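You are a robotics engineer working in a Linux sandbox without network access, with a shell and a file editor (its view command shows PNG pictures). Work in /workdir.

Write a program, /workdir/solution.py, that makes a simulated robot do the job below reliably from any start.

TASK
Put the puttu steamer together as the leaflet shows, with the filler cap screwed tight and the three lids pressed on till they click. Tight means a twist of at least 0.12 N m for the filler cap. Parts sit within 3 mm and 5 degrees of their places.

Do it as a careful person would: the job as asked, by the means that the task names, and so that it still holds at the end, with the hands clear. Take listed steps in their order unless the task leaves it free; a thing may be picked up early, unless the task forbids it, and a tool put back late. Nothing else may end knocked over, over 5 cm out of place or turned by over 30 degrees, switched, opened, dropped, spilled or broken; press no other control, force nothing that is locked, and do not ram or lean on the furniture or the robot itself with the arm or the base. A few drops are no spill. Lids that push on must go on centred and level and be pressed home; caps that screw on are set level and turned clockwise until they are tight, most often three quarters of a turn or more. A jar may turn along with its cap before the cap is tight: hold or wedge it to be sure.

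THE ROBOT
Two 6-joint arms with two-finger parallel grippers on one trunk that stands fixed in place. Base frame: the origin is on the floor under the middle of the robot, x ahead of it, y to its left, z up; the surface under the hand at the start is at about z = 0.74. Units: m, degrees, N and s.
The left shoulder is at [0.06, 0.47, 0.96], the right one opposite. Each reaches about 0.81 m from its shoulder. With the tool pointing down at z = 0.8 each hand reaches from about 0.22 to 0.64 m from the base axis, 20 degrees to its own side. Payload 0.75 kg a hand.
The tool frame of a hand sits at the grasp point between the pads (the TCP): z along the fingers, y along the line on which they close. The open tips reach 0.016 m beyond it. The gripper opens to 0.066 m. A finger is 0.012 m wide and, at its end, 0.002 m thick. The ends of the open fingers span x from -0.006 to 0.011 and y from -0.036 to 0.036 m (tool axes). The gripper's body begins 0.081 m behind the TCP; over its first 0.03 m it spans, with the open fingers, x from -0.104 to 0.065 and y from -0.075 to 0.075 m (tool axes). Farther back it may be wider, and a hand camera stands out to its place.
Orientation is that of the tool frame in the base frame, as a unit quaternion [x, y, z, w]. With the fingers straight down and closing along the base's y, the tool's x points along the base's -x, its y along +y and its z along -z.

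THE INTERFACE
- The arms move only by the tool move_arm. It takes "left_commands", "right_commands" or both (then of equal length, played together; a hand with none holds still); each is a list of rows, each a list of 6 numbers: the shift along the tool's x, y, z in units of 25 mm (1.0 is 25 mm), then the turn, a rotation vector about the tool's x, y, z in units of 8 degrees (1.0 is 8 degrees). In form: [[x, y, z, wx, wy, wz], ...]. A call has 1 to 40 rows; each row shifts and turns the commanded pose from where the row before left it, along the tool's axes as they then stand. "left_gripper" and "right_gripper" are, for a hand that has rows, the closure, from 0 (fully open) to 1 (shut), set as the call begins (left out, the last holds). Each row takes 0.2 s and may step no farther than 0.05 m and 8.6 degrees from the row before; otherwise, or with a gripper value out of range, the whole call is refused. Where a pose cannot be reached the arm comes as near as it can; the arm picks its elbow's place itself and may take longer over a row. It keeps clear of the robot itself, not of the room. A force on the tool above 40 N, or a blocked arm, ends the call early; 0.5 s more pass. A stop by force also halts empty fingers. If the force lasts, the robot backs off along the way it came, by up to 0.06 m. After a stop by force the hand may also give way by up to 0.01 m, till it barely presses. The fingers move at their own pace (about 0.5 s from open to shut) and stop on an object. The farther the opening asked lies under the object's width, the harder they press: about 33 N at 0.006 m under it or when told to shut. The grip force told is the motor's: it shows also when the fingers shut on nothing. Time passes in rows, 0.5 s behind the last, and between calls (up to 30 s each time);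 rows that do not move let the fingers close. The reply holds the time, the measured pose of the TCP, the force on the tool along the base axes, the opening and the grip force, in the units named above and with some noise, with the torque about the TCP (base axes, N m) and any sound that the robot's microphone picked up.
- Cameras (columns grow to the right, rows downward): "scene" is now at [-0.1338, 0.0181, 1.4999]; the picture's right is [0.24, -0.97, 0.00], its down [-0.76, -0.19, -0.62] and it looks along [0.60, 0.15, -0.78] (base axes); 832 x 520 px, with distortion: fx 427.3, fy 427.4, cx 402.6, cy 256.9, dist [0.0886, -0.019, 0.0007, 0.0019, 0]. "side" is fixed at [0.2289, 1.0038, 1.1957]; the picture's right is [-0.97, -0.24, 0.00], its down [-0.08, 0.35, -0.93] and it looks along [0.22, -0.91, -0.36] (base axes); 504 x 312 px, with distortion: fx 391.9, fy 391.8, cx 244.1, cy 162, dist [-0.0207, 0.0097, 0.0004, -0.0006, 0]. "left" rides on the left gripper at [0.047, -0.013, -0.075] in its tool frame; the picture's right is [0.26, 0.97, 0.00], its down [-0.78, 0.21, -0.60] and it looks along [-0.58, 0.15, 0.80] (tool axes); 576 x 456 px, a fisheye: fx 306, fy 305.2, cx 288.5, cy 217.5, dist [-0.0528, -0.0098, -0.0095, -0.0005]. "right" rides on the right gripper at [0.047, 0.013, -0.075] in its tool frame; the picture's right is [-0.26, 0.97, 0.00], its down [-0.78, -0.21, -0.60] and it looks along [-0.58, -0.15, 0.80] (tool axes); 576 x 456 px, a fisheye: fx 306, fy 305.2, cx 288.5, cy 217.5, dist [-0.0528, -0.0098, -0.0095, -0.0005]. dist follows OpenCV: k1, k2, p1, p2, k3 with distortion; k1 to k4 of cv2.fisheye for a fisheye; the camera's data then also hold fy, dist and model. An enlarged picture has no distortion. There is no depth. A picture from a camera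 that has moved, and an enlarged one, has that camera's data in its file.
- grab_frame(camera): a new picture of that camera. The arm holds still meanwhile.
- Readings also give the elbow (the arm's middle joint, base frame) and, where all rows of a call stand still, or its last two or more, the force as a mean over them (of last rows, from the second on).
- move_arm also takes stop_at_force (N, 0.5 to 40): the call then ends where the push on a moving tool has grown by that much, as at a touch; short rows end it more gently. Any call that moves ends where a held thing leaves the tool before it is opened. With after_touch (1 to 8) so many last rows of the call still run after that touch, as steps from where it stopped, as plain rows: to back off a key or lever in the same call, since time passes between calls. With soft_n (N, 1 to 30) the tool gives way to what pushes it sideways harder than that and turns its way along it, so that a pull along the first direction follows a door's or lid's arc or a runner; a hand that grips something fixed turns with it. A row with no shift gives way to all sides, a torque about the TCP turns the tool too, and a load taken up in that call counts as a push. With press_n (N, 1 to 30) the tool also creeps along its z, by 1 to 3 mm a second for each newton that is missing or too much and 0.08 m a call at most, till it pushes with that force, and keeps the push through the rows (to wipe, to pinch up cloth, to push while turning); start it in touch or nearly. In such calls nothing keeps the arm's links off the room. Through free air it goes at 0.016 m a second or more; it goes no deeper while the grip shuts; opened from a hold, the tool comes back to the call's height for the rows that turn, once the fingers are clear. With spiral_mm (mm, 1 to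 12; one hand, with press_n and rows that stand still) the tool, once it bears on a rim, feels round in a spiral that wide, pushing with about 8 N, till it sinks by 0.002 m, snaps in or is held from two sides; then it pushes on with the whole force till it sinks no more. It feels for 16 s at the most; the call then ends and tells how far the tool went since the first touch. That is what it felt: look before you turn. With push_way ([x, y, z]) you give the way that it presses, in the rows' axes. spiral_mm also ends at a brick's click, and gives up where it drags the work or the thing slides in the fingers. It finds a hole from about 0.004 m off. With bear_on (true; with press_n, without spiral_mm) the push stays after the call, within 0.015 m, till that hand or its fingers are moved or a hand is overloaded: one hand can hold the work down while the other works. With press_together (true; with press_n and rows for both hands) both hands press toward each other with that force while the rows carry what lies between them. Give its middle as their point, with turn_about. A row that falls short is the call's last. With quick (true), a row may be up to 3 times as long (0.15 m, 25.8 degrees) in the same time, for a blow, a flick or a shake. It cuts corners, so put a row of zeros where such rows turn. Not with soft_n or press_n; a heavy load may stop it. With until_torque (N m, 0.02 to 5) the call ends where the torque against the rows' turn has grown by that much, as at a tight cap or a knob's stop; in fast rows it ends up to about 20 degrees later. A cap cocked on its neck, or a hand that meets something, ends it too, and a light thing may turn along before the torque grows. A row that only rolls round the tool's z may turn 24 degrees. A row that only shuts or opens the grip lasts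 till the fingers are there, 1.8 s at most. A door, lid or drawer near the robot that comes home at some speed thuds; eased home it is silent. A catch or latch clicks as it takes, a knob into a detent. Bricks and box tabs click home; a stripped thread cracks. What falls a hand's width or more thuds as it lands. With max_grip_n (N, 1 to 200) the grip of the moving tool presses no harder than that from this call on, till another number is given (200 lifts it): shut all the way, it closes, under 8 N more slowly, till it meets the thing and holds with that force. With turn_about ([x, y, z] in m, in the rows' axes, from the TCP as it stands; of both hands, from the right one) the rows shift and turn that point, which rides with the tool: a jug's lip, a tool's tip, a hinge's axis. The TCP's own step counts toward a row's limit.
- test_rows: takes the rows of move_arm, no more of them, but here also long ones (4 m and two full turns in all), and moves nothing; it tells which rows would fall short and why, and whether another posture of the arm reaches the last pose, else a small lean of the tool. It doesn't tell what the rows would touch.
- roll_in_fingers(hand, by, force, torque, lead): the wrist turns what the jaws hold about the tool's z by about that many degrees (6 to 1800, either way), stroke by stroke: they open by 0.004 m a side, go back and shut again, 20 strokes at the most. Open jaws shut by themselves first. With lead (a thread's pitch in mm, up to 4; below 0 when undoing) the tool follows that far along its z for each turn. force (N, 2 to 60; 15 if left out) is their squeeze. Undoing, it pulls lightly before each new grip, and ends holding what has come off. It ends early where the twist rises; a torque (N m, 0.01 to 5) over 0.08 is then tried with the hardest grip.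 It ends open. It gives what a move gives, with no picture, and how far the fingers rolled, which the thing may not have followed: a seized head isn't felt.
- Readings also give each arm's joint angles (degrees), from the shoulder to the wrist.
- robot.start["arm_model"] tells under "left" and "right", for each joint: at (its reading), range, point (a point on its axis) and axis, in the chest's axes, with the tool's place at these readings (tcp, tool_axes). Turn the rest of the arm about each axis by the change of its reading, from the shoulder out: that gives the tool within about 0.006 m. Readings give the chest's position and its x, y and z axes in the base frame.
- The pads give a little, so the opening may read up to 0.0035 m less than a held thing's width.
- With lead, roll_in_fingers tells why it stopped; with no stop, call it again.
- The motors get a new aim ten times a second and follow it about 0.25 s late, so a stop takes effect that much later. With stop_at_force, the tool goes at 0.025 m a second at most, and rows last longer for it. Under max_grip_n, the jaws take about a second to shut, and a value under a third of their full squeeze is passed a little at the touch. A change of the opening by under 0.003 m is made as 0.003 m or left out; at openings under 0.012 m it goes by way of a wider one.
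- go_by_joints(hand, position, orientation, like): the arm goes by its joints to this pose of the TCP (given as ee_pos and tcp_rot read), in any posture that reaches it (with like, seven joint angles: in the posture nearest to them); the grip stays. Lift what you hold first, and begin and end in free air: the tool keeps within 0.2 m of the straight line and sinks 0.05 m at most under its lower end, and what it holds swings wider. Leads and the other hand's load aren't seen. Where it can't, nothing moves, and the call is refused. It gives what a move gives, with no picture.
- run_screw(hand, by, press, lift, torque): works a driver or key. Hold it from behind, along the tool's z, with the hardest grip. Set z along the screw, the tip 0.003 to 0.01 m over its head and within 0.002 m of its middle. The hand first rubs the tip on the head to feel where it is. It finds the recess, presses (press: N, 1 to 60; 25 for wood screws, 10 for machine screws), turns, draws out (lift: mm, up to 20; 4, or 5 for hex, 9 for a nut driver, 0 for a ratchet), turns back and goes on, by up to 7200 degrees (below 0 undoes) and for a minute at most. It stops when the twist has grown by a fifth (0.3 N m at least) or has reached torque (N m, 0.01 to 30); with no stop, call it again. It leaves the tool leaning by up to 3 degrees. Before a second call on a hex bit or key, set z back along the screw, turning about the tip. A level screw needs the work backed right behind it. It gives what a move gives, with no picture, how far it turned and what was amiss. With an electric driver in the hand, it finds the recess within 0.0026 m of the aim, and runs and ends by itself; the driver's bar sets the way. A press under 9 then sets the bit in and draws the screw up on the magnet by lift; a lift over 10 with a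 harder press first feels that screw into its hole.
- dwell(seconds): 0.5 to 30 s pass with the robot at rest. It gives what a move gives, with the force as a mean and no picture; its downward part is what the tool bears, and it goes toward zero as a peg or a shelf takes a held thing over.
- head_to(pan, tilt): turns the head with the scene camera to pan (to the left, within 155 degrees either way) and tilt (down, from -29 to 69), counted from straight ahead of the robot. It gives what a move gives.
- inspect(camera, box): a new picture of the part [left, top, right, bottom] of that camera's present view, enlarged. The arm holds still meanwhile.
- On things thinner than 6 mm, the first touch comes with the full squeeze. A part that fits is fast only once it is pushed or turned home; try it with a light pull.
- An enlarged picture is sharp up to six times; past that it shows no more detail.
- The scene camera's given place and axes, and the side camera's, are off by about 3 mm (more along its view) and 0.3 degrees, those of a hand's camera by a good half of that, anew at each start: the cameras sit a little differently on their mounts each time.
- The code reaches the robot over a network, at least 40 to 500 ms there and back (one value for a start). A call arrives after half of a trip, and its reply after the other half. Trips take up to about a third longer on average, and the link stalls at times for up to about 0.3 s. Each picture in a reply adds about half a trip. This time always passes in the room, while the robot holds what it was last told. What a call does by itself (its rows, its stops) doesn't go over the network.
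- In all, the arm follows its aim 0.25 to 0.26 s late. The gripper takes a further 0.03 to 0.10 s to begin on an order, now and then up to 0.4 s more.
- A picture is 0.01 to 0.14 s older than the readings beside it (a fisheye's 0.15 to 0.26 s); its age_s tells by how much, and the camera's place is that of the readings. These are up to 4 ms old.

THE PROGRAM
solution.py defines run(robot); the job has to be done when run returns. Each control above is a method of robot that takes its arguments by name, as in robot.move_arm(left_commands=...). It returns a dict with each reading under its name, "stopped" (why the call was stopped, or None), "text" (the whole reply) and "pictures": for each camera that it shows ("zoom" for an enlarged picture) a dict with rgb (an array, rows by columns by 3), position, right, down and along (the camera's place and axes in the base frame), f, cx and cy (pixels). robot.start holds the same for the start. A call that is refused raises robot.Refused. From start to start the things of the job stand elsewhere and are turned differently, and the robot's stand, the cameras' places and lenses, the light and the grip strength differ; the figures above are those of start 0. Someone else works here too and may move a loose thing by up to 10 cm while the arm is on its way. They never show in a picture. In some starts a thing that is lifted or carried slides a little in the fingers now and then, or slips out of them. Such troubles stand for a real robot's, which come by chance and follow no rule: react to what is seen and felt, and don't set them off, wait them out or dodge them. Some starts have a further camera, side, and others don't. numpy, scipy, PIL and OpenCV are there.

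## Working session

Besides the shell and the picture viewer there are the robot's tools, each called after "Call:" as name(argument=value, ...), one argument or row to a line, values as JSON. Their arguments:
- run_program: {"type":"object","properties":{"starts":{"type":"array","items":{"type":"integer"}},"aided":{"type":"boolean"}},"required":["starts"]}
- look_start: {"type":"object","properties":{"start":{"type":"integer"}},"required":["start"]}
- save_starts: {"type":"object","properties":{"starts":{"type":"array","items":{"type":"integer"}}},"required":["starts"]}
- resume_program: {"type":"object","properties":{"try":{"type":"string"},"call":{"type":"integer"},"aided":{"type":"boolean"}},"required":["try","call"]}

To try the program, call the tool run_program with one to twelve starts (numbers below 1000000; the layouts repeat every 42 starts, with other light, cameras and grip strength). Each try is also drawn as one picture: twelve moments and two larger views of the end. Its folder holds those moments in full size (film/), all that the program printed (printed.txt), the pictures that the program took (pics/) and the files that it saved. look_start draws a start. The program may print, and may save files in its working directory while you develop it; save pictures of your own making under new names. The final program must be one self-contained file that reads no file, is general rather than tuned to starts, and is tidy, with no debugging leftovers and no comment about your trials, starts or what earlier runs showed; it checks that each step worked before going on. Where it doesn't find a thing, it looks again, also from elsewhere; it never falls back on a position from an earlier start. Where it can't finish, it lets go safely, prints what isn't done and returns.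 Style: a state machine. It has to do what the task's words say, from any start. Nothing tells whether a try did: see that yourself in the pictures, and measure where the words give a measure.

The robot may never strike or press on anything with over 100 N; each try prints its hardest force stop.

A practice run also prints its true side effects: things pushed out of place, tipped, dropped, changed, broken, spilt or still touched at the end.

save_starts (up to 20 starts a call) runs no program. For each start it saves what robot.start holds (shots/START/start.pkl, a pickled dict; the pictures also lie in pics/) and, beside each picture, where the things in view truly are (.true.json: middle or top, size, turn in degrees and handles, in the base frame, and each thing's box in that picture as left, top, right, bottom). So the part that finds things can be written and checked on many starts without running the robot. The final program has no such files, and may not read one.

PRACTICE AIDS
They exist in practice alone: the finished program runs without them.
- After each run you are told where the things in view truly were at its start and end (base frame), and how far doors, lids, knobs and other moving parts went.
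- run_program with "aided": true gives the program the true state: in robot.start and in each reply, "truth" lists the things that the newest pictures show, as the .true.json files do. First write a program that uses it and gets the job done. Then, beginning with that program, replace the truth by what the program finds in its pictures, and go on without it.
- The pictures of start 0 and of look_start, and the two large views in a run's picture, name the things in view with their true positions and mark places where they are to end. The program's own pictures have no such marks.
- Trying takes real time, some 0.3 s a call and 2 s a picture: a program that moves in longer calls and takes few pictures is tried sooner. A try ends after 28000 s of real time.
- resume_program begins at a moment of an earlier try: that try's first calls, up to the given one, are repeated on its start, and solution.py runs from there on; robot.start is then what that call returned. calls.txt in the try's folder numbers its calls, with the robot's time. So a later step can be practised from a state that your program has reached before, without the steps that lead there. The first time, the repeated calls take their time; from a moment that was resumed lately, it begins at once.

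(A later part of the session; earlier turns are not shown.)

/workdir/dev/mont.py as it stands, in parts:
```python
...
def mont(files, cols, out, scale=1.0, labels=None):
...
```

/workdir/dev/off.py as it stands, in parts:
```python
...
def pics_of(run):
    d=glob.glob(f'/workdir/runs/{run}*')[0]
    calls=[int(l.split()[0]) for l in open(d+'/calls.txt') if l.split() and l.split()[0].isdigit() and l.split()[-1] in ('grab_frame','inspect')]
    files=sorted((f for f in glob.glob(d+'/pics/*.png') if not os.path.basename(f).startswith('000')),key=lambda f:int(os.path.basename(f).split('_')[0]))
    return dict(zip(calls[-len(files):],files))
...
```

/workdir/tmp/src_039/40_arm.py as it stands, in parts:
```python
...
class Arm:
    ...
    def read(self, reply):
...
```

```bash
cd /workdir; sed -n 305,425p src/70_job.py
```

```text
            raise Trouble("the pot is not to be seen")
        seat = self.seat_for(kind, n)
        loose = sorted((part for part in scene.all(kind) if part not in self.fitted.values()),
                       key=lambda part: norm(part.pos - scene.left.shoulder))
        loose = [part for part in loose if part.parent is not scene.board] or loose
        if not loose:
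            raise Trouble(f"no {kind} is to be seen")
        if kind not in FASTENED and sits(loose[0], seat):
            self.fitted[self.step] = loose[0]
            return self.choose
        plans = []
        for part in loose:
            plan = self.planner.transfer(scene.left, part, seat)
            if plan:
                plans.append((plan[0], scene.left, part, seat, plan[1]))
                if plan[1].cost < 1:
                    break
        if min([plan[4].cost for plan in plans], default=np.inf) > 2.5:
            for part in loose:
                relay = self.relay(scene.right, part, seat) or not plans and self.relay(scene.left, part, seat)
                if relay:
                    plans.append(relay)
                    break
        if not plans:
            self.part, self.seat = loose[0], seat
            if kind == "ring" and self.caught:
                return self.tamp
            if kind == "ring" and self.part.parent is seat.holder and not hung(self.part):
                self.part.snagged = True
                return self.choose
            raise Trouble(f"no way to bring a {kind} to its place", self.make_room)
        note("plans", [(round(float(p[0]), 1), p[1].name, p[2].pos, round(angle_between(p[4].hold[:3, 2], -UP))) for p in plans])
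        _, self.arm, self.part, self.seat, self.way = min(plans, key=lambda plan: plan[0])
        return self.approach

    def free_spots(self, arm, part, shunned=None):
        """Free places on the board for an arm to stand a part, those first where the left arm can take it well."""
        scene = self.scene
        grid = np.array([(x, y, scene.board.pos[2]) for x, y in itertools.product(*(np.arange(*ends, 0.015) for ends in WORK_AREA))
                         if cv2.pointPolygonTest(self.board_area, (x, y), True) > 0.012])
        others = [other for other in scene.parts if other is not part]
        room = np.min([norm((grid - other.pos)[:, :2]) - RADIUS[other.kind] * MM for other in others], 0) - RADIUS[part.kind] * MM
        shade = np.max([other.skin[:, 2].max() - grid[:, 2] - norm((grid - other.pos)[:, :2]) for other in others], 0)
        costs = np.maximum(norm(grid - scene.left.shoulder) - 0.56, 0) + np.maximum(norm(grid - arm.shoulder) - 0.6, 0) \
            + 2 * np.maximum(0.05 - room, 0) + np.maximum(shade, 0) + np.where(room > 0.012, 0, np.inf)
        if shunned:
            costs += 3 * np.maximum(0.14 - norm(grid - shunned.pos), 0)
        places = []
        for k in np.argsort(costs):
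            if len(places) < 10 and np.isfinite(costs[k]) and all(norm(grid[k] - other) > 0.025 for other in places):
                places.append(grid[k])
        return [Seat(scene.board, apply(inverse(scene.board.T), place) / MM, 0.003, 0, 0.005, ANY_YAW) for place in places]

    def relay(self, arm, part, seat):
        """A plan for an arm to stand a part where the left arm can take it well."""
        planner, left, was, best = self.planner, self.scene.left, part.local, None
        if norm((part.pos - arm.shoulder)[:2]) > norm((part.pos - left.shoulder)[:2]) + 0.06:
            return None
        for tried, spot in enumerate(self.free_spots(arm, part)):
            if best and tried >= 3:
                break
            first = planner.transfer(arm, part, spot)
            part.local = pose(spot.offset * MM)
            second = first and planner.transfer(left, part, seat)
            part.local = was
            if second and (not best or second[0] + 0.3 * first[0] + 2 < best[0]):
                best = second[0] + 0.3 * first[0] + 2, arm, part, spot, first[1]
        return best

    def make_room(self):
        """Stand the loose part that most hems in the wanted one somewhere else."""
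        scene, wanted = self.scene, self.part
        loose = [part for part in scene.parts if part.parent is scene.board and part.kind != "pot" and part is not wanted]

        def out_of_reach(*without):
            parts, scene.parts = scene.parts, [part for part in scene.parts if part not in without]
            ways = any(self.planner.ways_to_take(arm, wanted, hold) for arm in scene.arms for hold in holds_for(wanted))
            scene.parts = parts
            return not ways

        if out_of_reach(*loose):
            return self.review
        for part in sorted(sorted(loose, key=lambda part: norm(part.pos - wanted.pos) - part.extent)[:4], key=out_of_reach):
            for arm in sorted(scene.arms, key=lambda arm: norm(part.pos - arm.shoulder)):
                for spot in self.free_spots(arm, part, wanted):
                    plan = self.planner.transfer(arm, part, spot)
                    if plan:
                        self.arm, self.part, self.seat, self.way = arm, part, spot, plan[1]
                        return self.approach
        return self.review

    def approach(self):
        """Bring the open hand over the part and see exactly where that is."""
        arm, part = self.arm, self.part
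        arm.set_opening(GRIPS[part.kind].opening * MM)
        self.travel(arm, self.way.q[-1])
        part.loosen(spread((1, 1, 0.1), 0.05))
        expected = part.skin
        beside_board = [self.sighted(-BOARD_THICKNESS)] if self.troubles[self.step] and self.scene.on_board(part) else ()
        if not self.scene.look([part], arm, head=False, else_at=beside_board):
            self.scene.doubted.add(part)
            raise Trouble(f"the {part.kind} is not where it was")
        if self.scene.doubted and self.troubles[self.step] < 2:
            raise Trouble("something has been moved")
        if norm(part.skin - expected).max() > 0.012 and part.axis[2] < 0.98:
            raise Trouble(f"the {part.kind} lies otherwise than was planned for", self.choose)
        return self.regrip if self.threaded else self.grasp

    def grasp(self):
        arm, part = self.arm, self.part
        tool = presented(part)[0] @ pose(rot=spin(2, self.way.yaw)) @ inverse(self.way.hold)
        if part.kind == "ring" and not hung(part):
            tool = shifted(tool, -min(self.missed[arm, "ring"], 2) * 0.8 * MM * UP)  # the tips ride over it if they are too high
        arm.go_straight([shifted(tool, (hover(tool, part.top) - 0.012) * UP), shifted(tool, 0.0005 * UP)], 0.045)
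        if norm(arm.pos - tool[:3, 3]) > 0.009:
            raise Trouble(f"the fingers don't get round the {part.kind}")
        caught = self.caught
        self.close_on(tool)
        self.rise(HOVER + caught * max(self.seat.stroke - self.offset[2] - 0.012, 0), 0.05)
        self.mind_load()
        return self.carry
```

```bash
cd /workdir; sed -n 549,660p runs/041_start124/log.txt | cut -c1-220
```

```text
 390  820.5 look True 0 0.92/1181 sleeve 0.94/31 tube 1.00/80 | 0.94/1738 sleeve 0.92/278 tube 0.97/272 u 1.7 low:
 390  820.5 CHECK sleeve [ 0.17 -0.89  0.19] 0.3817
 390  820.5 state choose [('sieve', 0)] left cpu 92 wall 1656
 390  820.5 plans [(3.7, 'left', array([0.36, 0.46, 0.75]), 30)]
 390  820.5 state approach [('sieve', 0)] left cpu 93 wall 1657
 392  828.8 followed 0.28 True [  5.63  25.53  94.25 -11.57  87.07 -21.67] [ 0.28  0.1   0.23  0.02 -0.39  0.51] [ 35.75   8.11  17.03  -2.21  23.92 133.15] [ 2.09  0.49  1.26 -0.15  1.13  7.85] [ 0.37 -0.07  0.09 -0.19 
 393  828.8 look True 0 0.91/302 sieve 0.90/98 u 1.6 low:
 393  828.8 state grasp [('sieve', 0)] left cpu 93 wall 1666
 394  832.5 followed 0.045 True [  5.67  29.8   97.19 -11.71  79.96 -20.14] [ 0.05  0.02  0.06  0.1  -0.02  0.11] [ 0.32  4.37  3.17 -0.12 -7.5   2.04] [ 0.    0.41  0.21 -0.02 -0.6   0.13] [ 0.08 -0.14 -0.02 -0.1  -0.09
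 395  834.2 grasp sieve 0.0098 [ 0.45 -0.52  1.04 -0.02 -0.05  0.1 ]
 396  836.7 followed 0.05 True [  5.63  26.58  95.21 -11.68  84.98 -21.31] [ 0.03 -0.02  0.09 -0.01 -0.01  0.08] [-0.   -3.17 -1.91  0.12  4.97 -1.06] [ 0.   -0.37 -0.26  0.01  0.61 -0.13] [ 0.06 -1.55 -0.74  0.08  0.4  
 396  836.7 state carry [('sieve', 0)] left cpu 93 wall 1674
 396  836.7 way 2.4712 [ -25.57   32.84   69.42  -17.98   51.71 -142.57] 0.024
 397  841.7 followed 0.18 True [ -25.56   27.82   35.09  -14.22   89.59 -153.95] [ 0.12  0.05 -0.21  0.07  0.04 -0.12] [ -31.15    1.22  -60.03   -2.55    4.6  -132.56] [-0.94  0.04 -1.81 -0.08  0.14 -4.  ] [ 0.01 -0.14 
 398  844.0 followed 0.18 True [ -25.57   36.22   32.24  -14.26   84.23 -152.58] [-0.13 -0.28 -0.35  0.07  0.39  0.01] [ 0.11  8.45 -3.06  0.03 -5.33  1.25] [ 0.02  1.2  -0.43  0.   -0.76  0.18] [ 0.07 -0.53 -1.23  0.01 
 398  844.0 state align [('sieve', 0)] left cpu 94 wall 1683
 400  844.0 look True 0 0.91/409 sieve 0.95/55 tube 0.77/13 | 0.97/807 sieve 0.99/113 tube 0.98/83 u 3.5 low:
 400  844.0 seen [  2.14   1.15 157.8 ] 0.3605 [-0.95 -0.37  1.    0.25  0.04  0.17]
 401  847.8 followed 0.03 True [ -25.48   33.49   40.93  -14.78   78.15 -151.04] [-0.07 -0.11 -0.02 -0.    0.11  0.06] [-0.04 -3.    8.34 -0.44 -5.68  1.55] [-0.01 -0.45  1.29 -0.08 -0.89  0.25] [-0.01 -2.09 -0.23 -0.23 
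 401  847.8 state enter [('sieve', 0)] left cpu 94 wall 1691
 402  850.1 enter 136.6 [  0.79   0.58 132.42] [ 2.7 -1.3  1.3]
 402  850.1 state lower [('sieve', 0)] left cpu 94 wall 1694
 403  852.6 followed 0.035 False [ -25.48   32.6    47.88  -15.12   72.81 -149.56] [-0.09 -0.1   0.06  0.06 -0.21 -0.25] [-0.05 -1.75  6.78 -0.36 -5.2   1.56] [-0.01 -0.19  0.77 -0.05 -0.61  0.19] [-0.03 -2.11 -0.16 -0.1
 403  852.6 lower 112.4162 [  0.02   1.18 111.64] [-1.9  0.6 -3.4]
 404  855.5 followed 0.035 False [ -25.48   31.66   57.16  -15.94   64.77 -147.16] [-0.06 -0.09  0.11  0.17  0.14 -0.4 ] [-0.09 -1.04  9.35 -0.76 -8.25  2.15] [-0.01 -0.04  0.66 -0.07 -0.62  0.17] [-0.15 -2.09 -0.11 -0.0
 404  855.5 lower 71.6369 [ 1.52 -0.49 71.93] [ 6.5 -3.8  2. ]
 405  859.1 followed 0.03 False [ -25.48   32.19   65.46  -17.32   56.32 -144.27] [-0.06  0.1  -0.07  0.   -0.11 -0.13] [-0.06  0.44  8.41 -1.2  -8.31  2.49] [-0.    0.05  0.39 -0.07 -0.41  0.13] [-0.15 -0.24 -0.29 -0.22
 405  859.1 lower 24.0 [-0.25  0.94 24.4 ] [-1.   0.2 -1.4]
 405  859.1 state release [('sieve', 0)] left cpu 94 wall 1705
 407  864.1 followed 0.07 True [ -25.41   35.55   34.81  -14.62   82.65 -152.08] [-0.09  0.09  0.38 -0.04 -0.42 -0.26] [  0.     3.47 -30.72   2.69  26.22  -7.94] [ 0.    0.61 -2.21  0.05  1.55 -0.41] [-0.03 -0.25 -0.59 
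 408  866.0 state check [('sieve', 0)] left cpu 94 wall 1711
 410  866.0 look True 0 0.88/918 tube 1.00/48 | 0.94/1149 tube 0.99/148 u 2.3 low:
 410  866.0 pose sieve 0.9287 92
 410  866.0 look True 0 0.89/982 sieve 0.95/63 tube 1.00/48 | 0.94/1180 sieve 0.88/29 tube 0.99/149 u 1.3 low:
 410  866.0 CHECK sieve [-0.42  0.18 -0.62] 0.2692
 410  866.0 state choose [('sieve', 1)] left cpu 96 wall 1716
 410  866.0 plans [(3.4, 'left', array([0.41, 0.55, 0.75]), 30)]
 410  866.0 state approach [('sieve', 1)] left cpu 97 wall 1717
 412  874.1 followed 0.28 True [ 6.08 34.34 80.65 12.9  91.52 22.95] [ 0.19  0.42 -0.62  0.1   0.23  0.38] [ 31.37  -1.12  45.94  27.5    8.96 174.59] [ 1.28 -0.05  1.87  1.12  0.37  7.12] [ 0.38 -1.42 -0.73  0.41  0.66 
 413  874.1 look True 0 0.93/194 sieve 0.96/106 u 1.6 low:
 413  874.1 state grasp [('sieve', 1)] left cpu 98 wall 1726
 414  877.7 followed 0.045 True [ 6.17 38.   83.59 12.91 84.92 21.56] [-0.13 -0.15  0.39 -0.21 -0.28  0.07] [ 0.27  4.08  2.31  0.11 -6.38 -1.01] [ 0.    0.35  0.21  0.01 -0.55 -0.12] [-0.03 -0.43  0.15  0.12 -0.27 -0.  
 415  879.6 settle [-0.95 -1.65 -1.31] [-0.25  0.    0.23] [-0.39  0.    0.61] [-0.21 -0.03  0.25]
 416  881.6 grasp sieve 0.0098 [-0.11  0.13  1.27  0.23  0.27 -0.02]
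 417  884.1 followed 0.05 True [ 6.08 35.34 81.5  13.07 89.82 22.49] [ 0.    0.3   0.3   0.   -0.27  0.19] [ 0.   -2.74 -1.9  -0.03  4.52  1.04] [ 0.   -0.32 -0.26  0.    0.56  0.13] [ 0.11 -1.58 -0.6   0.19  0.15  0.41]
 417  884.1 state carry [('sieve', 1)] left cpu 98 wall 1738
 417  884.1 way 1.9522 [-48.11  31.83  71.21  24.85  55.24 126.35] 0.018
 418  889.0 followed 0.18 True [-21.    30.45  33.42  18.91 115.89  89.95] [ 0.09 -0.07  0.93 -0.16 -0.68  0.16] [-27.08  -4.59 -47.78   5.84  25.8   67.65] [-0.99 -0.17 -1.74  0.21  0.94  2.46] [ 0.05 -1.83  0.09  0.21 
 419  893.3 followed 0.18 True [-48.11  34.38  35.46  20.55  86.04 139.58] [-0.1  -0.02 -0.18 -0.24  0.06 -0.13] [-27.02   3.86   2.97   1.49 -30.54  49.79] [-0.82  0.12  0.09  0.04 -0.92  1.5 ] [-0.11 -0.29 -0.13  0.12 
 419  893.3 state align [('sieve', 1)] left cpu 98 wall 1752
 421  893.3 look True 0 0.88/521 sieve 0.98/52 tube 1.00/7 | 0.95/1228 sieve 0.99/99 tube 0.94/166 u 2.4 low:
 421  893.3 seen [  3.43   0.12 162.68] 1.0903 [ 0.58 -0.35  0.3   0.24  0.45  0.15]
 422  897.2 followed 0.03 True [-47.83  31.78  43.98  20.22  80.09 137.49] [-0.12 -0.28  0.5   0.16 -0.13 -0.4 ] [ 0.19 -2.62  8.34 -0.57 -5.89 -2.22] [ 0.02 -0.28  0.93 -0.06 -0.68 -0.25] [ 0.12 -2.19  0.55  0.16 -0.63 
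 423  898.9 settle [-1.14  0.41 -0.24] [-0.06  0.    0.24] [-0.12  0.    0.62] [-0.01 -0.01  0.71]
 424  900.7 settle [-0.55 -1.06  3.81] [-0.12 -0.32 -0.12] [-0.26 -1.15 -0.32] [-0.13 -0.22 -0.16]
 424  900.7 state enter [('sieve', 1)] left cpu 99 wall 1766
 425  903.0 enter 136.6 [  0.65  -0.88 131.15] [ 0.9 -1.3 -0.3]
 425  903.0 state lower [('sieve', 1)] left cpu 99 wall 1770
 426  905.6 followed 0.035 False [-47.83  31.05  50.88  20.61  74.8  135.51] [-0.05  0.26 -0.25  0.05  0.16 -0.04] [ 0.01 -2.11  7.35  0.47 -5.54 -2.51] [ 0.   -0.23  0.84  0.06 -0.65 -0.3 ] [ 0.06 -1.72 -0.07  0.4  -0.3
 426  905.6 lower 111.1516 [  0.77   0.16 112.12] [-2.2  3.  -1.9]
 427  908.5 followed 0.035 False [-47.83  30.36  59.41  21.5   67.47 132.58] [-0.11 -0.04 -0.1  -0.07 -0.04 -0.12] [-0.05 -0.42  8.28  0.94 -7.17 -2.97] [-0.    0.01  0.59  0.08 -0.54 -0.23] [-0.   -0.38  0.07  0.28 -0.5
 427  908.5 lower 72.1185 [ 1.87  0.76 71.14] [-3.9  3.7 -3.4]
 428  912.2 followed 0.03 False [-47.83  31.24  68.45  23.33  58.29 128.42] [-0.05 -0.25  0.12  0.08 -0.02 -0.12] [-0.11  0.84  8.94  1.76 -9.23 -4.28] [-0.    0.07  0.36  0.1  -0.41 -0.2 ] [-0.09 -0.6   0.3   0.43 -0.53
 428  912.2 lower 18.0 [ 0.23 -0.18 16.34] [ 0.9 -1.8 -1.2]
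 428  912.2 state release [('sieve', 1)] left cpu 99 wall 1789
 430  917.2 followed 0.07 True [-47.79  34.07  37.55  19.97  84.62 139.27] [ 0.04 -0.21  0.22 -0.08 -0.24 -0.25] [  0.     2.58 -30.78  -3.29  26.32  10.69] [ 0.    0.52 -2.   -0.05  1.39  0.5 ] [ 0.14 -0.55 -0.36 -0.04 
 431  923.1 state check [('sieve', 1)] left cpu 99 wall 1817
 433  923.1 look False 0 0.83/484 tube 0.73/26 | 0.67/1754 tube 0.25/294 u 2.0 low:tube 0.31/320,sleeve 0.12/279
 433  923.1 look False 1 0.82/483 tube 0.65/26 | 0.68/1764 tube 0.28/295 u 2.0 low:tube 0.32/321,sleeve 0.14/279
 433  923.1 look False 3 0.77/545 tube 0.46/66 | 0.74/1778 tube 0.55/295 u 3.5 low:tube 0.53/361,sleeve 0.25/325
 433  923.1 pose sieve 0.5212 69
 433  923.1 pose sieve 0.4444 85
 433  923.1 pose sieve 0.3968 100
 433  923.1 pose sieve 0.3901 100
 433  923.1 pose sieve 0.4455 104
 433  923.1 pose sieve 0.4828 105
 433  923.1 pose sieve 0.5419 108
 433  923.1 pose sieve 0.5782 110
 433  923.1 pose sieve 0.5614 114
 433  923.1 pose sieve 0.4985 126
 433  923.1 pose sieve 0.6138 87
 433  923.1 pose sieve 0.5625 86
 433  923.1 pose sieve 0.61 93
 433  923.1 pose sieve 0.5782 84
 433  923.1 pose sieve 0.623 77
 433  923.1 pose sieve 0.5953 78
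 433  923.1 pose sieve 0.5939 76
 433  923.1 pose sieve 0.5684 78
 433  923.1 pose sieve 0.5964 75
 433  923.1 pose sieve 0.4637 84
 433  923.1 pose sieve 0.3916 96
 433  923.1 pose sieve 0.3194 97
 433  923.1 pose sieve 0.2656 105
 433  923.1 pose sieve 0.2634 111
 433  923.1 pose sieve 0.4283 118
 433  923.1 pose sieve 0.4115 131
 433  923.1 pose sieve 0.3096 169
 433  923.1 pose sieve 0.3134 170
 433  923.1 look False 0 0.82/498 sieve 0.80/42 tube 0.77/26 | 0.67/1785 sieve 0.18/34 tube 0.26/292 u 2.3 low:tube 0.32/318,sleeve 0.13/279
 433  923.1 look False 1 0.82/497 sieve 0.82/41 tube 0.65/26 | 0.67/1794 sieve 0.12/34 tube 0.28/293 u 2.1 low:tube 0.33/319,sleeve 0.13/279
 433  923.1 look False 3 0.80/500 sieve 0.81/42 tube 0.37/27 | 0.66/1728 sieve 0.21/38 tube 0.23/230 u 1.7 low:tube 0.25/257,sleeve 0.14/279
 433  923.1 state look_again [('sieve', 1)] left cpu 110 wall 1833
 434  934.8 HEARD heard: thud
 435  938.8 followed 0.28 True [-47.76  27.7   58.55  12.53  77.05 -39.22] [-0.1   0.02 -0.07  0.18  0.22 -0.11] [  -0.02   -6.48   20.95   -7.43   -7.35 -178.4 ] [-0.   -0.3   0.96 -0.34 -0.34 -8.21] [-0.   -1.93  0.16 
 435  938.8 state check [('sieve', 1)] left cpu 110 wall 1858
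 437  938.8 look False 0 0.71/938 tube 0.32/142 | 0.68/1706 tube 0.23/269 u 3.1 low:tube 0.26/411,sleeve 0.15/407
 437  938.8 look False 1 0.68/970 tube 0.17/142 | 0.71/1812 tube 0.35/284 u 4.1 low:tube 0.29/426,sleeve 0.14/407
 437  938.8 look False 3 0.69/989 tube 0.23/136 | 0.73/1827 tube 0.46/254 u 3.4 low:tube 0.37/390,sleeve 0.12/404
 437  938.8 pose sieve 0.4315 66
 437  938.8 pose sieve 0.434 72
 437  938.8 pose sieve 0.3122 97
 437  938.8 pose sieve 0.2638 112
```

```bash
cd /workdir; sed -n 425,440p runs/041_start124/calls.txt | cut -c1-330; ls runs/041_start124/pics | awk -F_ '$1>=415 && $1<=445' | head -30; ls runs/041_start124/pics | wc -l; ls runs/041_start124/pics | sed -n 1,5p; cat dev/off.py; cat dev/mont.py
```

```text
425 903.0 s move_arm
426 905.6 s move_arm
427 908.5 s move_arm
428 912.2 s move_arm
429 913.3 s move_arm
430 917.2 s move_arm
431 923.1 s move_arm
432 923.4 s grab_frame
433 923.6 s inspect
434 934.8 s go_by_joints
435 938.8 s move_arm
436 939.1 s grab_frame
437 939.4 s inspect
438 952.1 s go_by_joints
439 954.6 s move_arm
440 954.8 s grab_frame
419_left.json
419_left.png
426_left.json
426_left.png
427_zoom.json
427_zoom.png
440_left.json
440_left.png
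441_zoom.json
441_zoom.png
444_left.json
444_left.png
556
000_left.json
000_left.png
000_right.json
000_right.png
000_scene.json
import sys,pickle,glob,os,time
sys.path.insert(0,'/workdir/dev')
from mont import mont
for f in sorted(glob.glob('/workdir/src/*.py')): exec(compile(open(f).read(),f,'exec'))
exec(open('/workdir/dev/tail.py').read())
class Dummy:
    n=0;t=0;Refused=RuntimeError
ROBOT=Dummy(); T0=time.time()
def note(tag,*a):
    if tag not in('state',): print(tag,*a)
Part.snagged=False
def load(run,n):
    return U(open(glob.glob(f'/workdir/runs/{run}*/st/{n}.pkl')[0],'rb')).load()[0]
import json
def pics_of(run):
    d=glob.glob(f'/workdir/runs/{run}*')[0]
    calls=[int(l.split()[0]) for l in open(d+'/calls.txt') if l.split() and l.split()[0].isdigit() and l.split()[-1] in ('grab_frame','inspect')]
    files=sorted((f for f in glob.glob(d+'/pics/*.png') if not os.path.basename(f).startswith('000')),key=lambda f:int(os.path.basename(f).split('_')[0]))
    return dict(zip(calls[-len(files):],files))
def pic(f):
    d=json.load(open(f[:-4]+'.json')); d['rgb']=cv2.imread(f)[...,::-1].copy(); return d
def replay(run,n):
    """job at state n; pictures are served from the run, in order"""
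    job=load(run,n); files=[f for k,f in sorted(pics_of(run).items()) if k>n]
    def serve(**k):
        f=files.pop(0); return {'pictures':{f[:-4].split('_')[-1]:pic(f)}}
    ROBOT.grab_frame=ROBOT.inspect=serve
    return job
_note=note
def note(tag,*a):
    if tag=='look':
        fit,focus,good,lvl=a
        mont([overlay(v,fit) for v in fit.views],2,'/workdir/tmp/m.png')
        print('look',good,lvl,' | '.join('%.2f/%d'%fit.match(None,v)+''.join(' %s %.2f/%d'%((p.kind,)+fit.match(p,v)) for p in focus) for v in fit.views))
    else: _note(tag,*a)
import sys, cv2, numpy as np
def mont(files, cols, out, scale=1.0, labels=None):
    ims=[cv2.imread(f) if isinstance(f,str) else f for f in files]
    h=max(i.shape[0] for i in ims); w=max(i.shape[1] for i in ims)
    rows=(len(ims)+cols-1)//cols
    M=np.zeros((rows*h,cols*w,3),np.uint8)
    for k,i in enumerate(ims):
        r,c=divmod(k,cols); M[r*h:r*h+i.shape[0],c*w:c*w+i.shape[1]]=i
        if labels: cv2.putText(M,str(labels[k]),(c*w+5,r*h+22),0,0.7,(0,255,255),2)
    if scale!=1: M=cv2.resize(M,None,fx=scale,fy=scale,interpolation=cv2.INTER_AREA if scale<1 else cv2.INTER_CUBIC)
    cv2.imwrite(out,M)
if __name__=='__main__':
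    fs=sys.argv[4:]
    mont(fs,int(sys.argv[2]),sys.argv[1],float(sys.argv[3]),[f.split('/')[-1][:-4] for f in fs])
```

```bash
cd /workdir; cat > tmp/a.py <<'E'
exec(open('/workdir/dev/off.py').read())
run=sys.argv[1]; lo,hi=int(sys.argv[2]),int(sys.argv[3])
P=pics_of(run); ks=[k for k in P if lo<=k<=hi]
print([(k,P[k][-14:]) for k in ks])
mont([P[k] for k in ks],int(sys.argv[4]) if len(sys.argv)>4 else 2,'/workdir/tmp/m.png',float(sys.argv[5]) if len(sys.argv)>5 else 1.0,ks)
E
cp tmp/a.py dev/show.py; python3 dev/show.py 041_start124 419 437 2 1.0
```

```text
[(420, 's/473_left.png'), (421, 's/474_zoom.png'), (432, 's/485_left.png'), (433, 's/486_zoom.png'), (436, 's/490_left.png'), (437, 's/491_zoom.png')]
```

View /workdir/tmp/m.png

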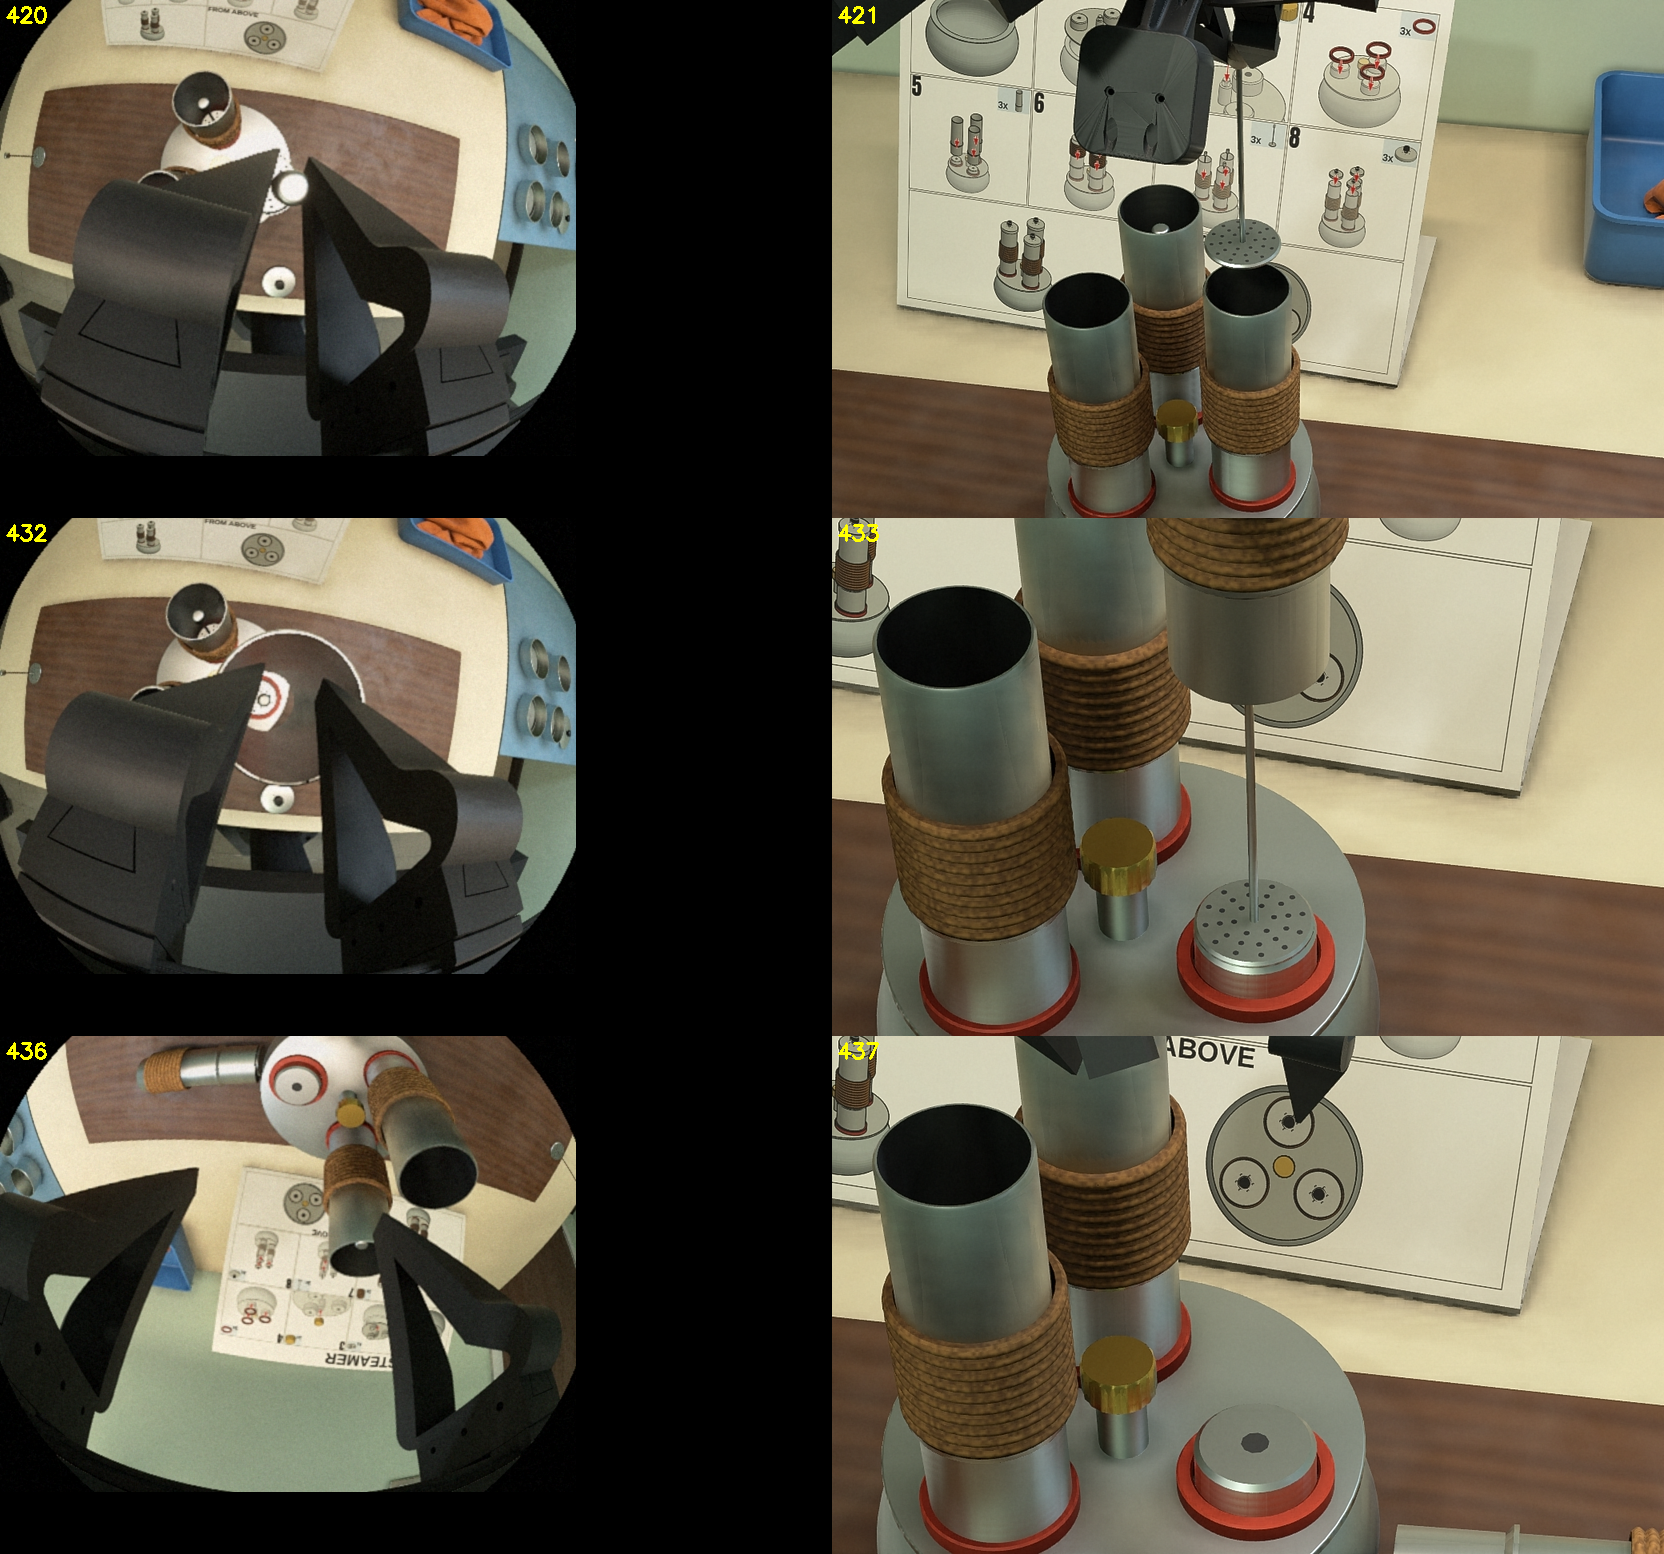

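```bash
cd /workdir; grep -n "TROUBLE" runs/041_start125/log.txt | head -8 | cut -c1-200; n=$(grep -n "state choose \[('sieve', 1)" runs/041_start125/log.txt | head -1 | cut -d: -f1); sed -n "$n,+75p" runs/041_start125/log.txt | grep -v "pose sieve" | cut -c1-200
```

```text
71:  59   90.1 TROUBLE something has been moved
573: 397  811.3 TROUBLE the left arm was stopped: stopped in row 7 (left hand): the held thing left the tool; the commanded pose is now the measured one
687: 411  851.1 TROUBLE the sieve is not seen in its place
774: 427  872.0 TROUBLE no way to bring a tube to its place
799: 441  954.6 TROUBLE no way to bring a tube to its place
825: 459 1001.0 TROUBLE no way to bring a tube to its place
851: 475 1031.1 TROUBLE no way to bring a tube to its place
874: 489 1055.3 TROUBLE no way to bring a tube to its place
 377  761.0 state choose [('sieve', 1)] left cpu 90 wall 1616
 377  761.0 plans [(3.1, 'left', array([0.41, 0.57, 0.75]), 30)]
 377  761.0 state approach [('sieve', 1)] left cpu 92 wall 1617
 379  769.0 followed 0.28 True [ 8.26 36.4  77.   12.07 94.95 21.1 ] [-0.06  0.02  0.08 -0.02 -0.03 -0.04] [  51.97    6.81   33.07  -10.75    5.   -101.59] [ 2.22  0.29  1.42 -0.46  0.21 -4.35] [ 0.0
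 380  769.0 look True 0 0.91/211 sieve 0.94/84 u 1.8 low:
 380  769.0 state grasp [('sieve', 1)] left cpu 92 wall 1631
 381  772.5 followed 0.045 True [ 8.17 39.97 79.91 12.01 88.63 19.53] [-0.03  0.07 -0.04  0.1  -0.03  0.13] [-0.15  3.59  2.99 -0.07 -6.36 -1.61] [ 0.    0.34  0.21  0.   -0.53 -0.13] [-0.08 -0.24 -0.
 382  774.4 grasp sieve 0.0097 [-0.2  -0.16  0.78 -0.02 -0.07  0.19]
 383  776.8 followed 0.05 True [ 8.2  37.26 78.04 11.91 93.05 20.44] [ 0.06 -0.07  0.22 -0.07 -0.06  0.15] [ 0.   -2.63 -1.93 -0.    4.44  1.04] [ 0.   -0.3  -0.26  0.    0.55  0.13] [ 0.01 -1.96 -0.5
 383  776.8 state carry [('sieve', 1)] left cpu 92 wall 1644
 383  776.8 way 2.5822 [-55.7   31.19  71.87  29.06  70.11  96.5 ] 0.024
 384  781.6 followed 0.18 True [-23.85  25.15  57.45  20.21 105.44  70.06] [ 0.16  0.09 -0.16 -0.07  0.31  0.01] [-32.   -12.17 -20.37   8.22  12.33  49.76] [-1.27 -0.48 -0.81  0.33  0.49  1.98] [-0.0
 385  785.4 followed 0.18 True [-55.78  25.52  38.51  27.76 104.38 115.5 ] [ 0.13 -0.21  0.15  0.01  0.12  0.14] [-31.77   0.46 -19.09   7.48  -0.76  45.46] [-1.37  0.02 -0.83  0.32 -0.03  1.97] [-0.0
 386  787.7 followed 0.18 True [-55.7   33.68  36.24  27.21  99.18 112.68] [ 0.01 -0.12  0.13  0.17 -0.08  0.11] [ 0.21  7.95 -2.13 -0.54 -5.08 -2.68] [ 0.03  1.13 -0.3  -0.08 -0.72 -0.38] [ 0.18 -0.4
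 386  787.7 state align [('sieve', 1)] left cpu 93 wall 1655
 388  787.7 look True 0 0.86/544 sieve 0.67/44 tube 0.50/6 | 0.95/1293 sieve 0.85/78 tube 0.96/165 u 3.0 low:
 388  787.7 look True 1 0.86/545 sieve 0.58/43 tube 0.43/7 | 0.95/1291 sieve 0.85/78 tube 0.97/163 u 2.3 low:
 388  787.7 look True 3 0.87/543 sieve 0.67/43 tube 0.50/6 | 0.95/1290 sieve 0.84/78 tube 0.96/163 u 1.7 low:
 388  787.7 seen [ -6.56  -0.78 159.22] 2.5586 [-7.17 -1.16  0.14  0.32 -2.48  0.02]
 389  794.5 followed 0.03 True [-56.47  30.05  46.56  29.22  91.92 108.56] [ 0.3   0.48 -0.15 -0.34  0.38 -0.09] [-0.76 -3.76 10.45  2.18 -7.33 -4.02] [-0.09 -0.4   1.16  0.28 -0.83 -0.48] [ 0.18 -1.4
 390  796.2 settle [-0.18  1.5  -4.14] [0.07 0.   0.38] [0.21 0.   0.76] [-0.   -0.13  0.29]
 391  797.8 settle [-0.84 -0.64 -4.14] [-0.13  0.41  0.12] [-0.3   1.21  0.32] [-0.4   0.14  0.04]
 392  799.4 settle [ 1.55  1.15 -2.8 ] [ 0.23  0.34 -0.01] [ 0.37  1.33 -0.12] [0.27 0.69 0.04]
 393  801.1 settle [-0.26  0.03  3.32] [-0.02 -0.39 -0.01] [-0.05 -1.18 -0.05] [-0.01 -0.43  0.25]
 393  801.1 state enter [('sieve', 1)] left cpu 96 wall 1700
 394  803.4 enter 136.6 [ -0.26   0.07 127.85] [ 1.8 -1.3  0.3]
 394  803.4 state lower [('sieve', 1)] left cpu 96 wall 1711
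 395  805.9 followed 0.035 False [-56.47  29.41  53.99  29.32  86.57 105.4 ] [-0.1   0.11 -0.38  0.05  0.34  0.05] [ 0.45 -1.78  6.46 -0.53 -4.81 -3.17] [ 0.05 -0.19  0.75 -0.05 -0.57 -0.37] [ 0.14 -1
 395  805.9 lower 107.8503 [  0.57   0.44 106.67] [ 4.3 -6.9  3.8]
 396  809.2 followed 0.035 False [-56.47  28.97  62.53  29.9   79.62 101.21] [ 0.26  0.49  0.23 -0.9   0.12  0.06] [-0.1  -0.33  8.16  0.63 -6.62 -4.14] [-0.01  0.01  0.59  0.06 -0.5  -0.32] [ 0.22  0
 396  809.2 lower 66.6736 [ 3.36 -1.12 73.92] [-0.5 -0.3  5.4]
 397  811.3 STOPPED stopped in row 7 (left hand): the held thing left the tool; the commanded pose is now the measured one
 397  811.3 TROUBLE the left arm was stopped: stopped in row 7 (left hand): the held thing left the tool; the commanded pose is now the measured one
 397  811.3 state recover [('sieve', 1)] left cpu 96 wall 1743
 398  812.6 HEARD heard: thud
 398  812.6 state release [('sieve', 1)] left cpu 96 wall 1747
 400  817.1 followed 0.07 True [-56.6   31.68  41.63  30.03  95.14 110.48] [ 0.02 -0.34  0.06 -0.03 -0.2   0.01] [  0.     2.51 -25.08  -1.16  19.23  11.9 ] [ 0.    0.43 -1.8   0.04  1.17  0.71] [ 0.1
 401  818.5 state check [('sieve', 1)] left cpu 96 wall 1752
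 403  818.5 look False 0 0.78/753 tube 0.25/48 | 0.70/1795 tube 0.24/254 u 3.4 low:tube 0.25/302,sleeve 0.15/284
 403  818.5 look False 1 0.78/763 tube 0.23/48 | 0.69/1788 tube 0.29/254 u 3.4 low:tube 0.28/302,sleeve 0.15/287
 403  818.5 look False 3 0.79/787 tube 0.33/50 | 0.68/1787 tube 0.28/254 u 2.1 low:tube 0.29/304,sleeve 0.16/303
 403  818.5 look False 0 0.73/804 sieve 0.37/70 tube 0.25/48 | 0.68/1828 sieve 0.05/49 tube 0.30/253 u 4.4 low:tube 0.29/301,sleeve 0.11/283,sieve 0.28/119
 403  818.5 look False 1 0.72/812 sieve 0.34/71 tube 0.21/48 | 0.67/1829 sieve 0.08/55 tube 0.30/253 u 2.8 low:tube 0.28/301,sleeve 0.11/285,sieve 0.26/126
 403  818.5 look False 3 0.76/782 sieve 0.59/58 tube 0.17/47 | 0.68/1817 sieve 0.02/57 tube 0.31/221 u 2.5 low:tube 0.28/268,sleeve 0.16/284,sieve 0.37/115
 403  818.5 state look_again [('sieve', 1)] left cpu 108 wall 1766
 405  835.2 followed 0.28 True [-45.96  38.89  36.16  -1.38 106.17 -50.83] [-0.13  0.04 -0.01  0.03 -0.1  -0.25] [  10.69    7.     -5.56  -31.56   11.11 -161.32] [ 0.5   0.33 -0.26 -1.48  0.52 -7.58]
 405  835.2 state check [('sieve', 1)] left cpu 108 wall 1780
 407  835.2 look False 0 0.69/893 tube 0.19/134 | 0.69/1738 tube 0.24/256 u 4.1 low:tube 0.22/390,sleeve 0.16/374
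```

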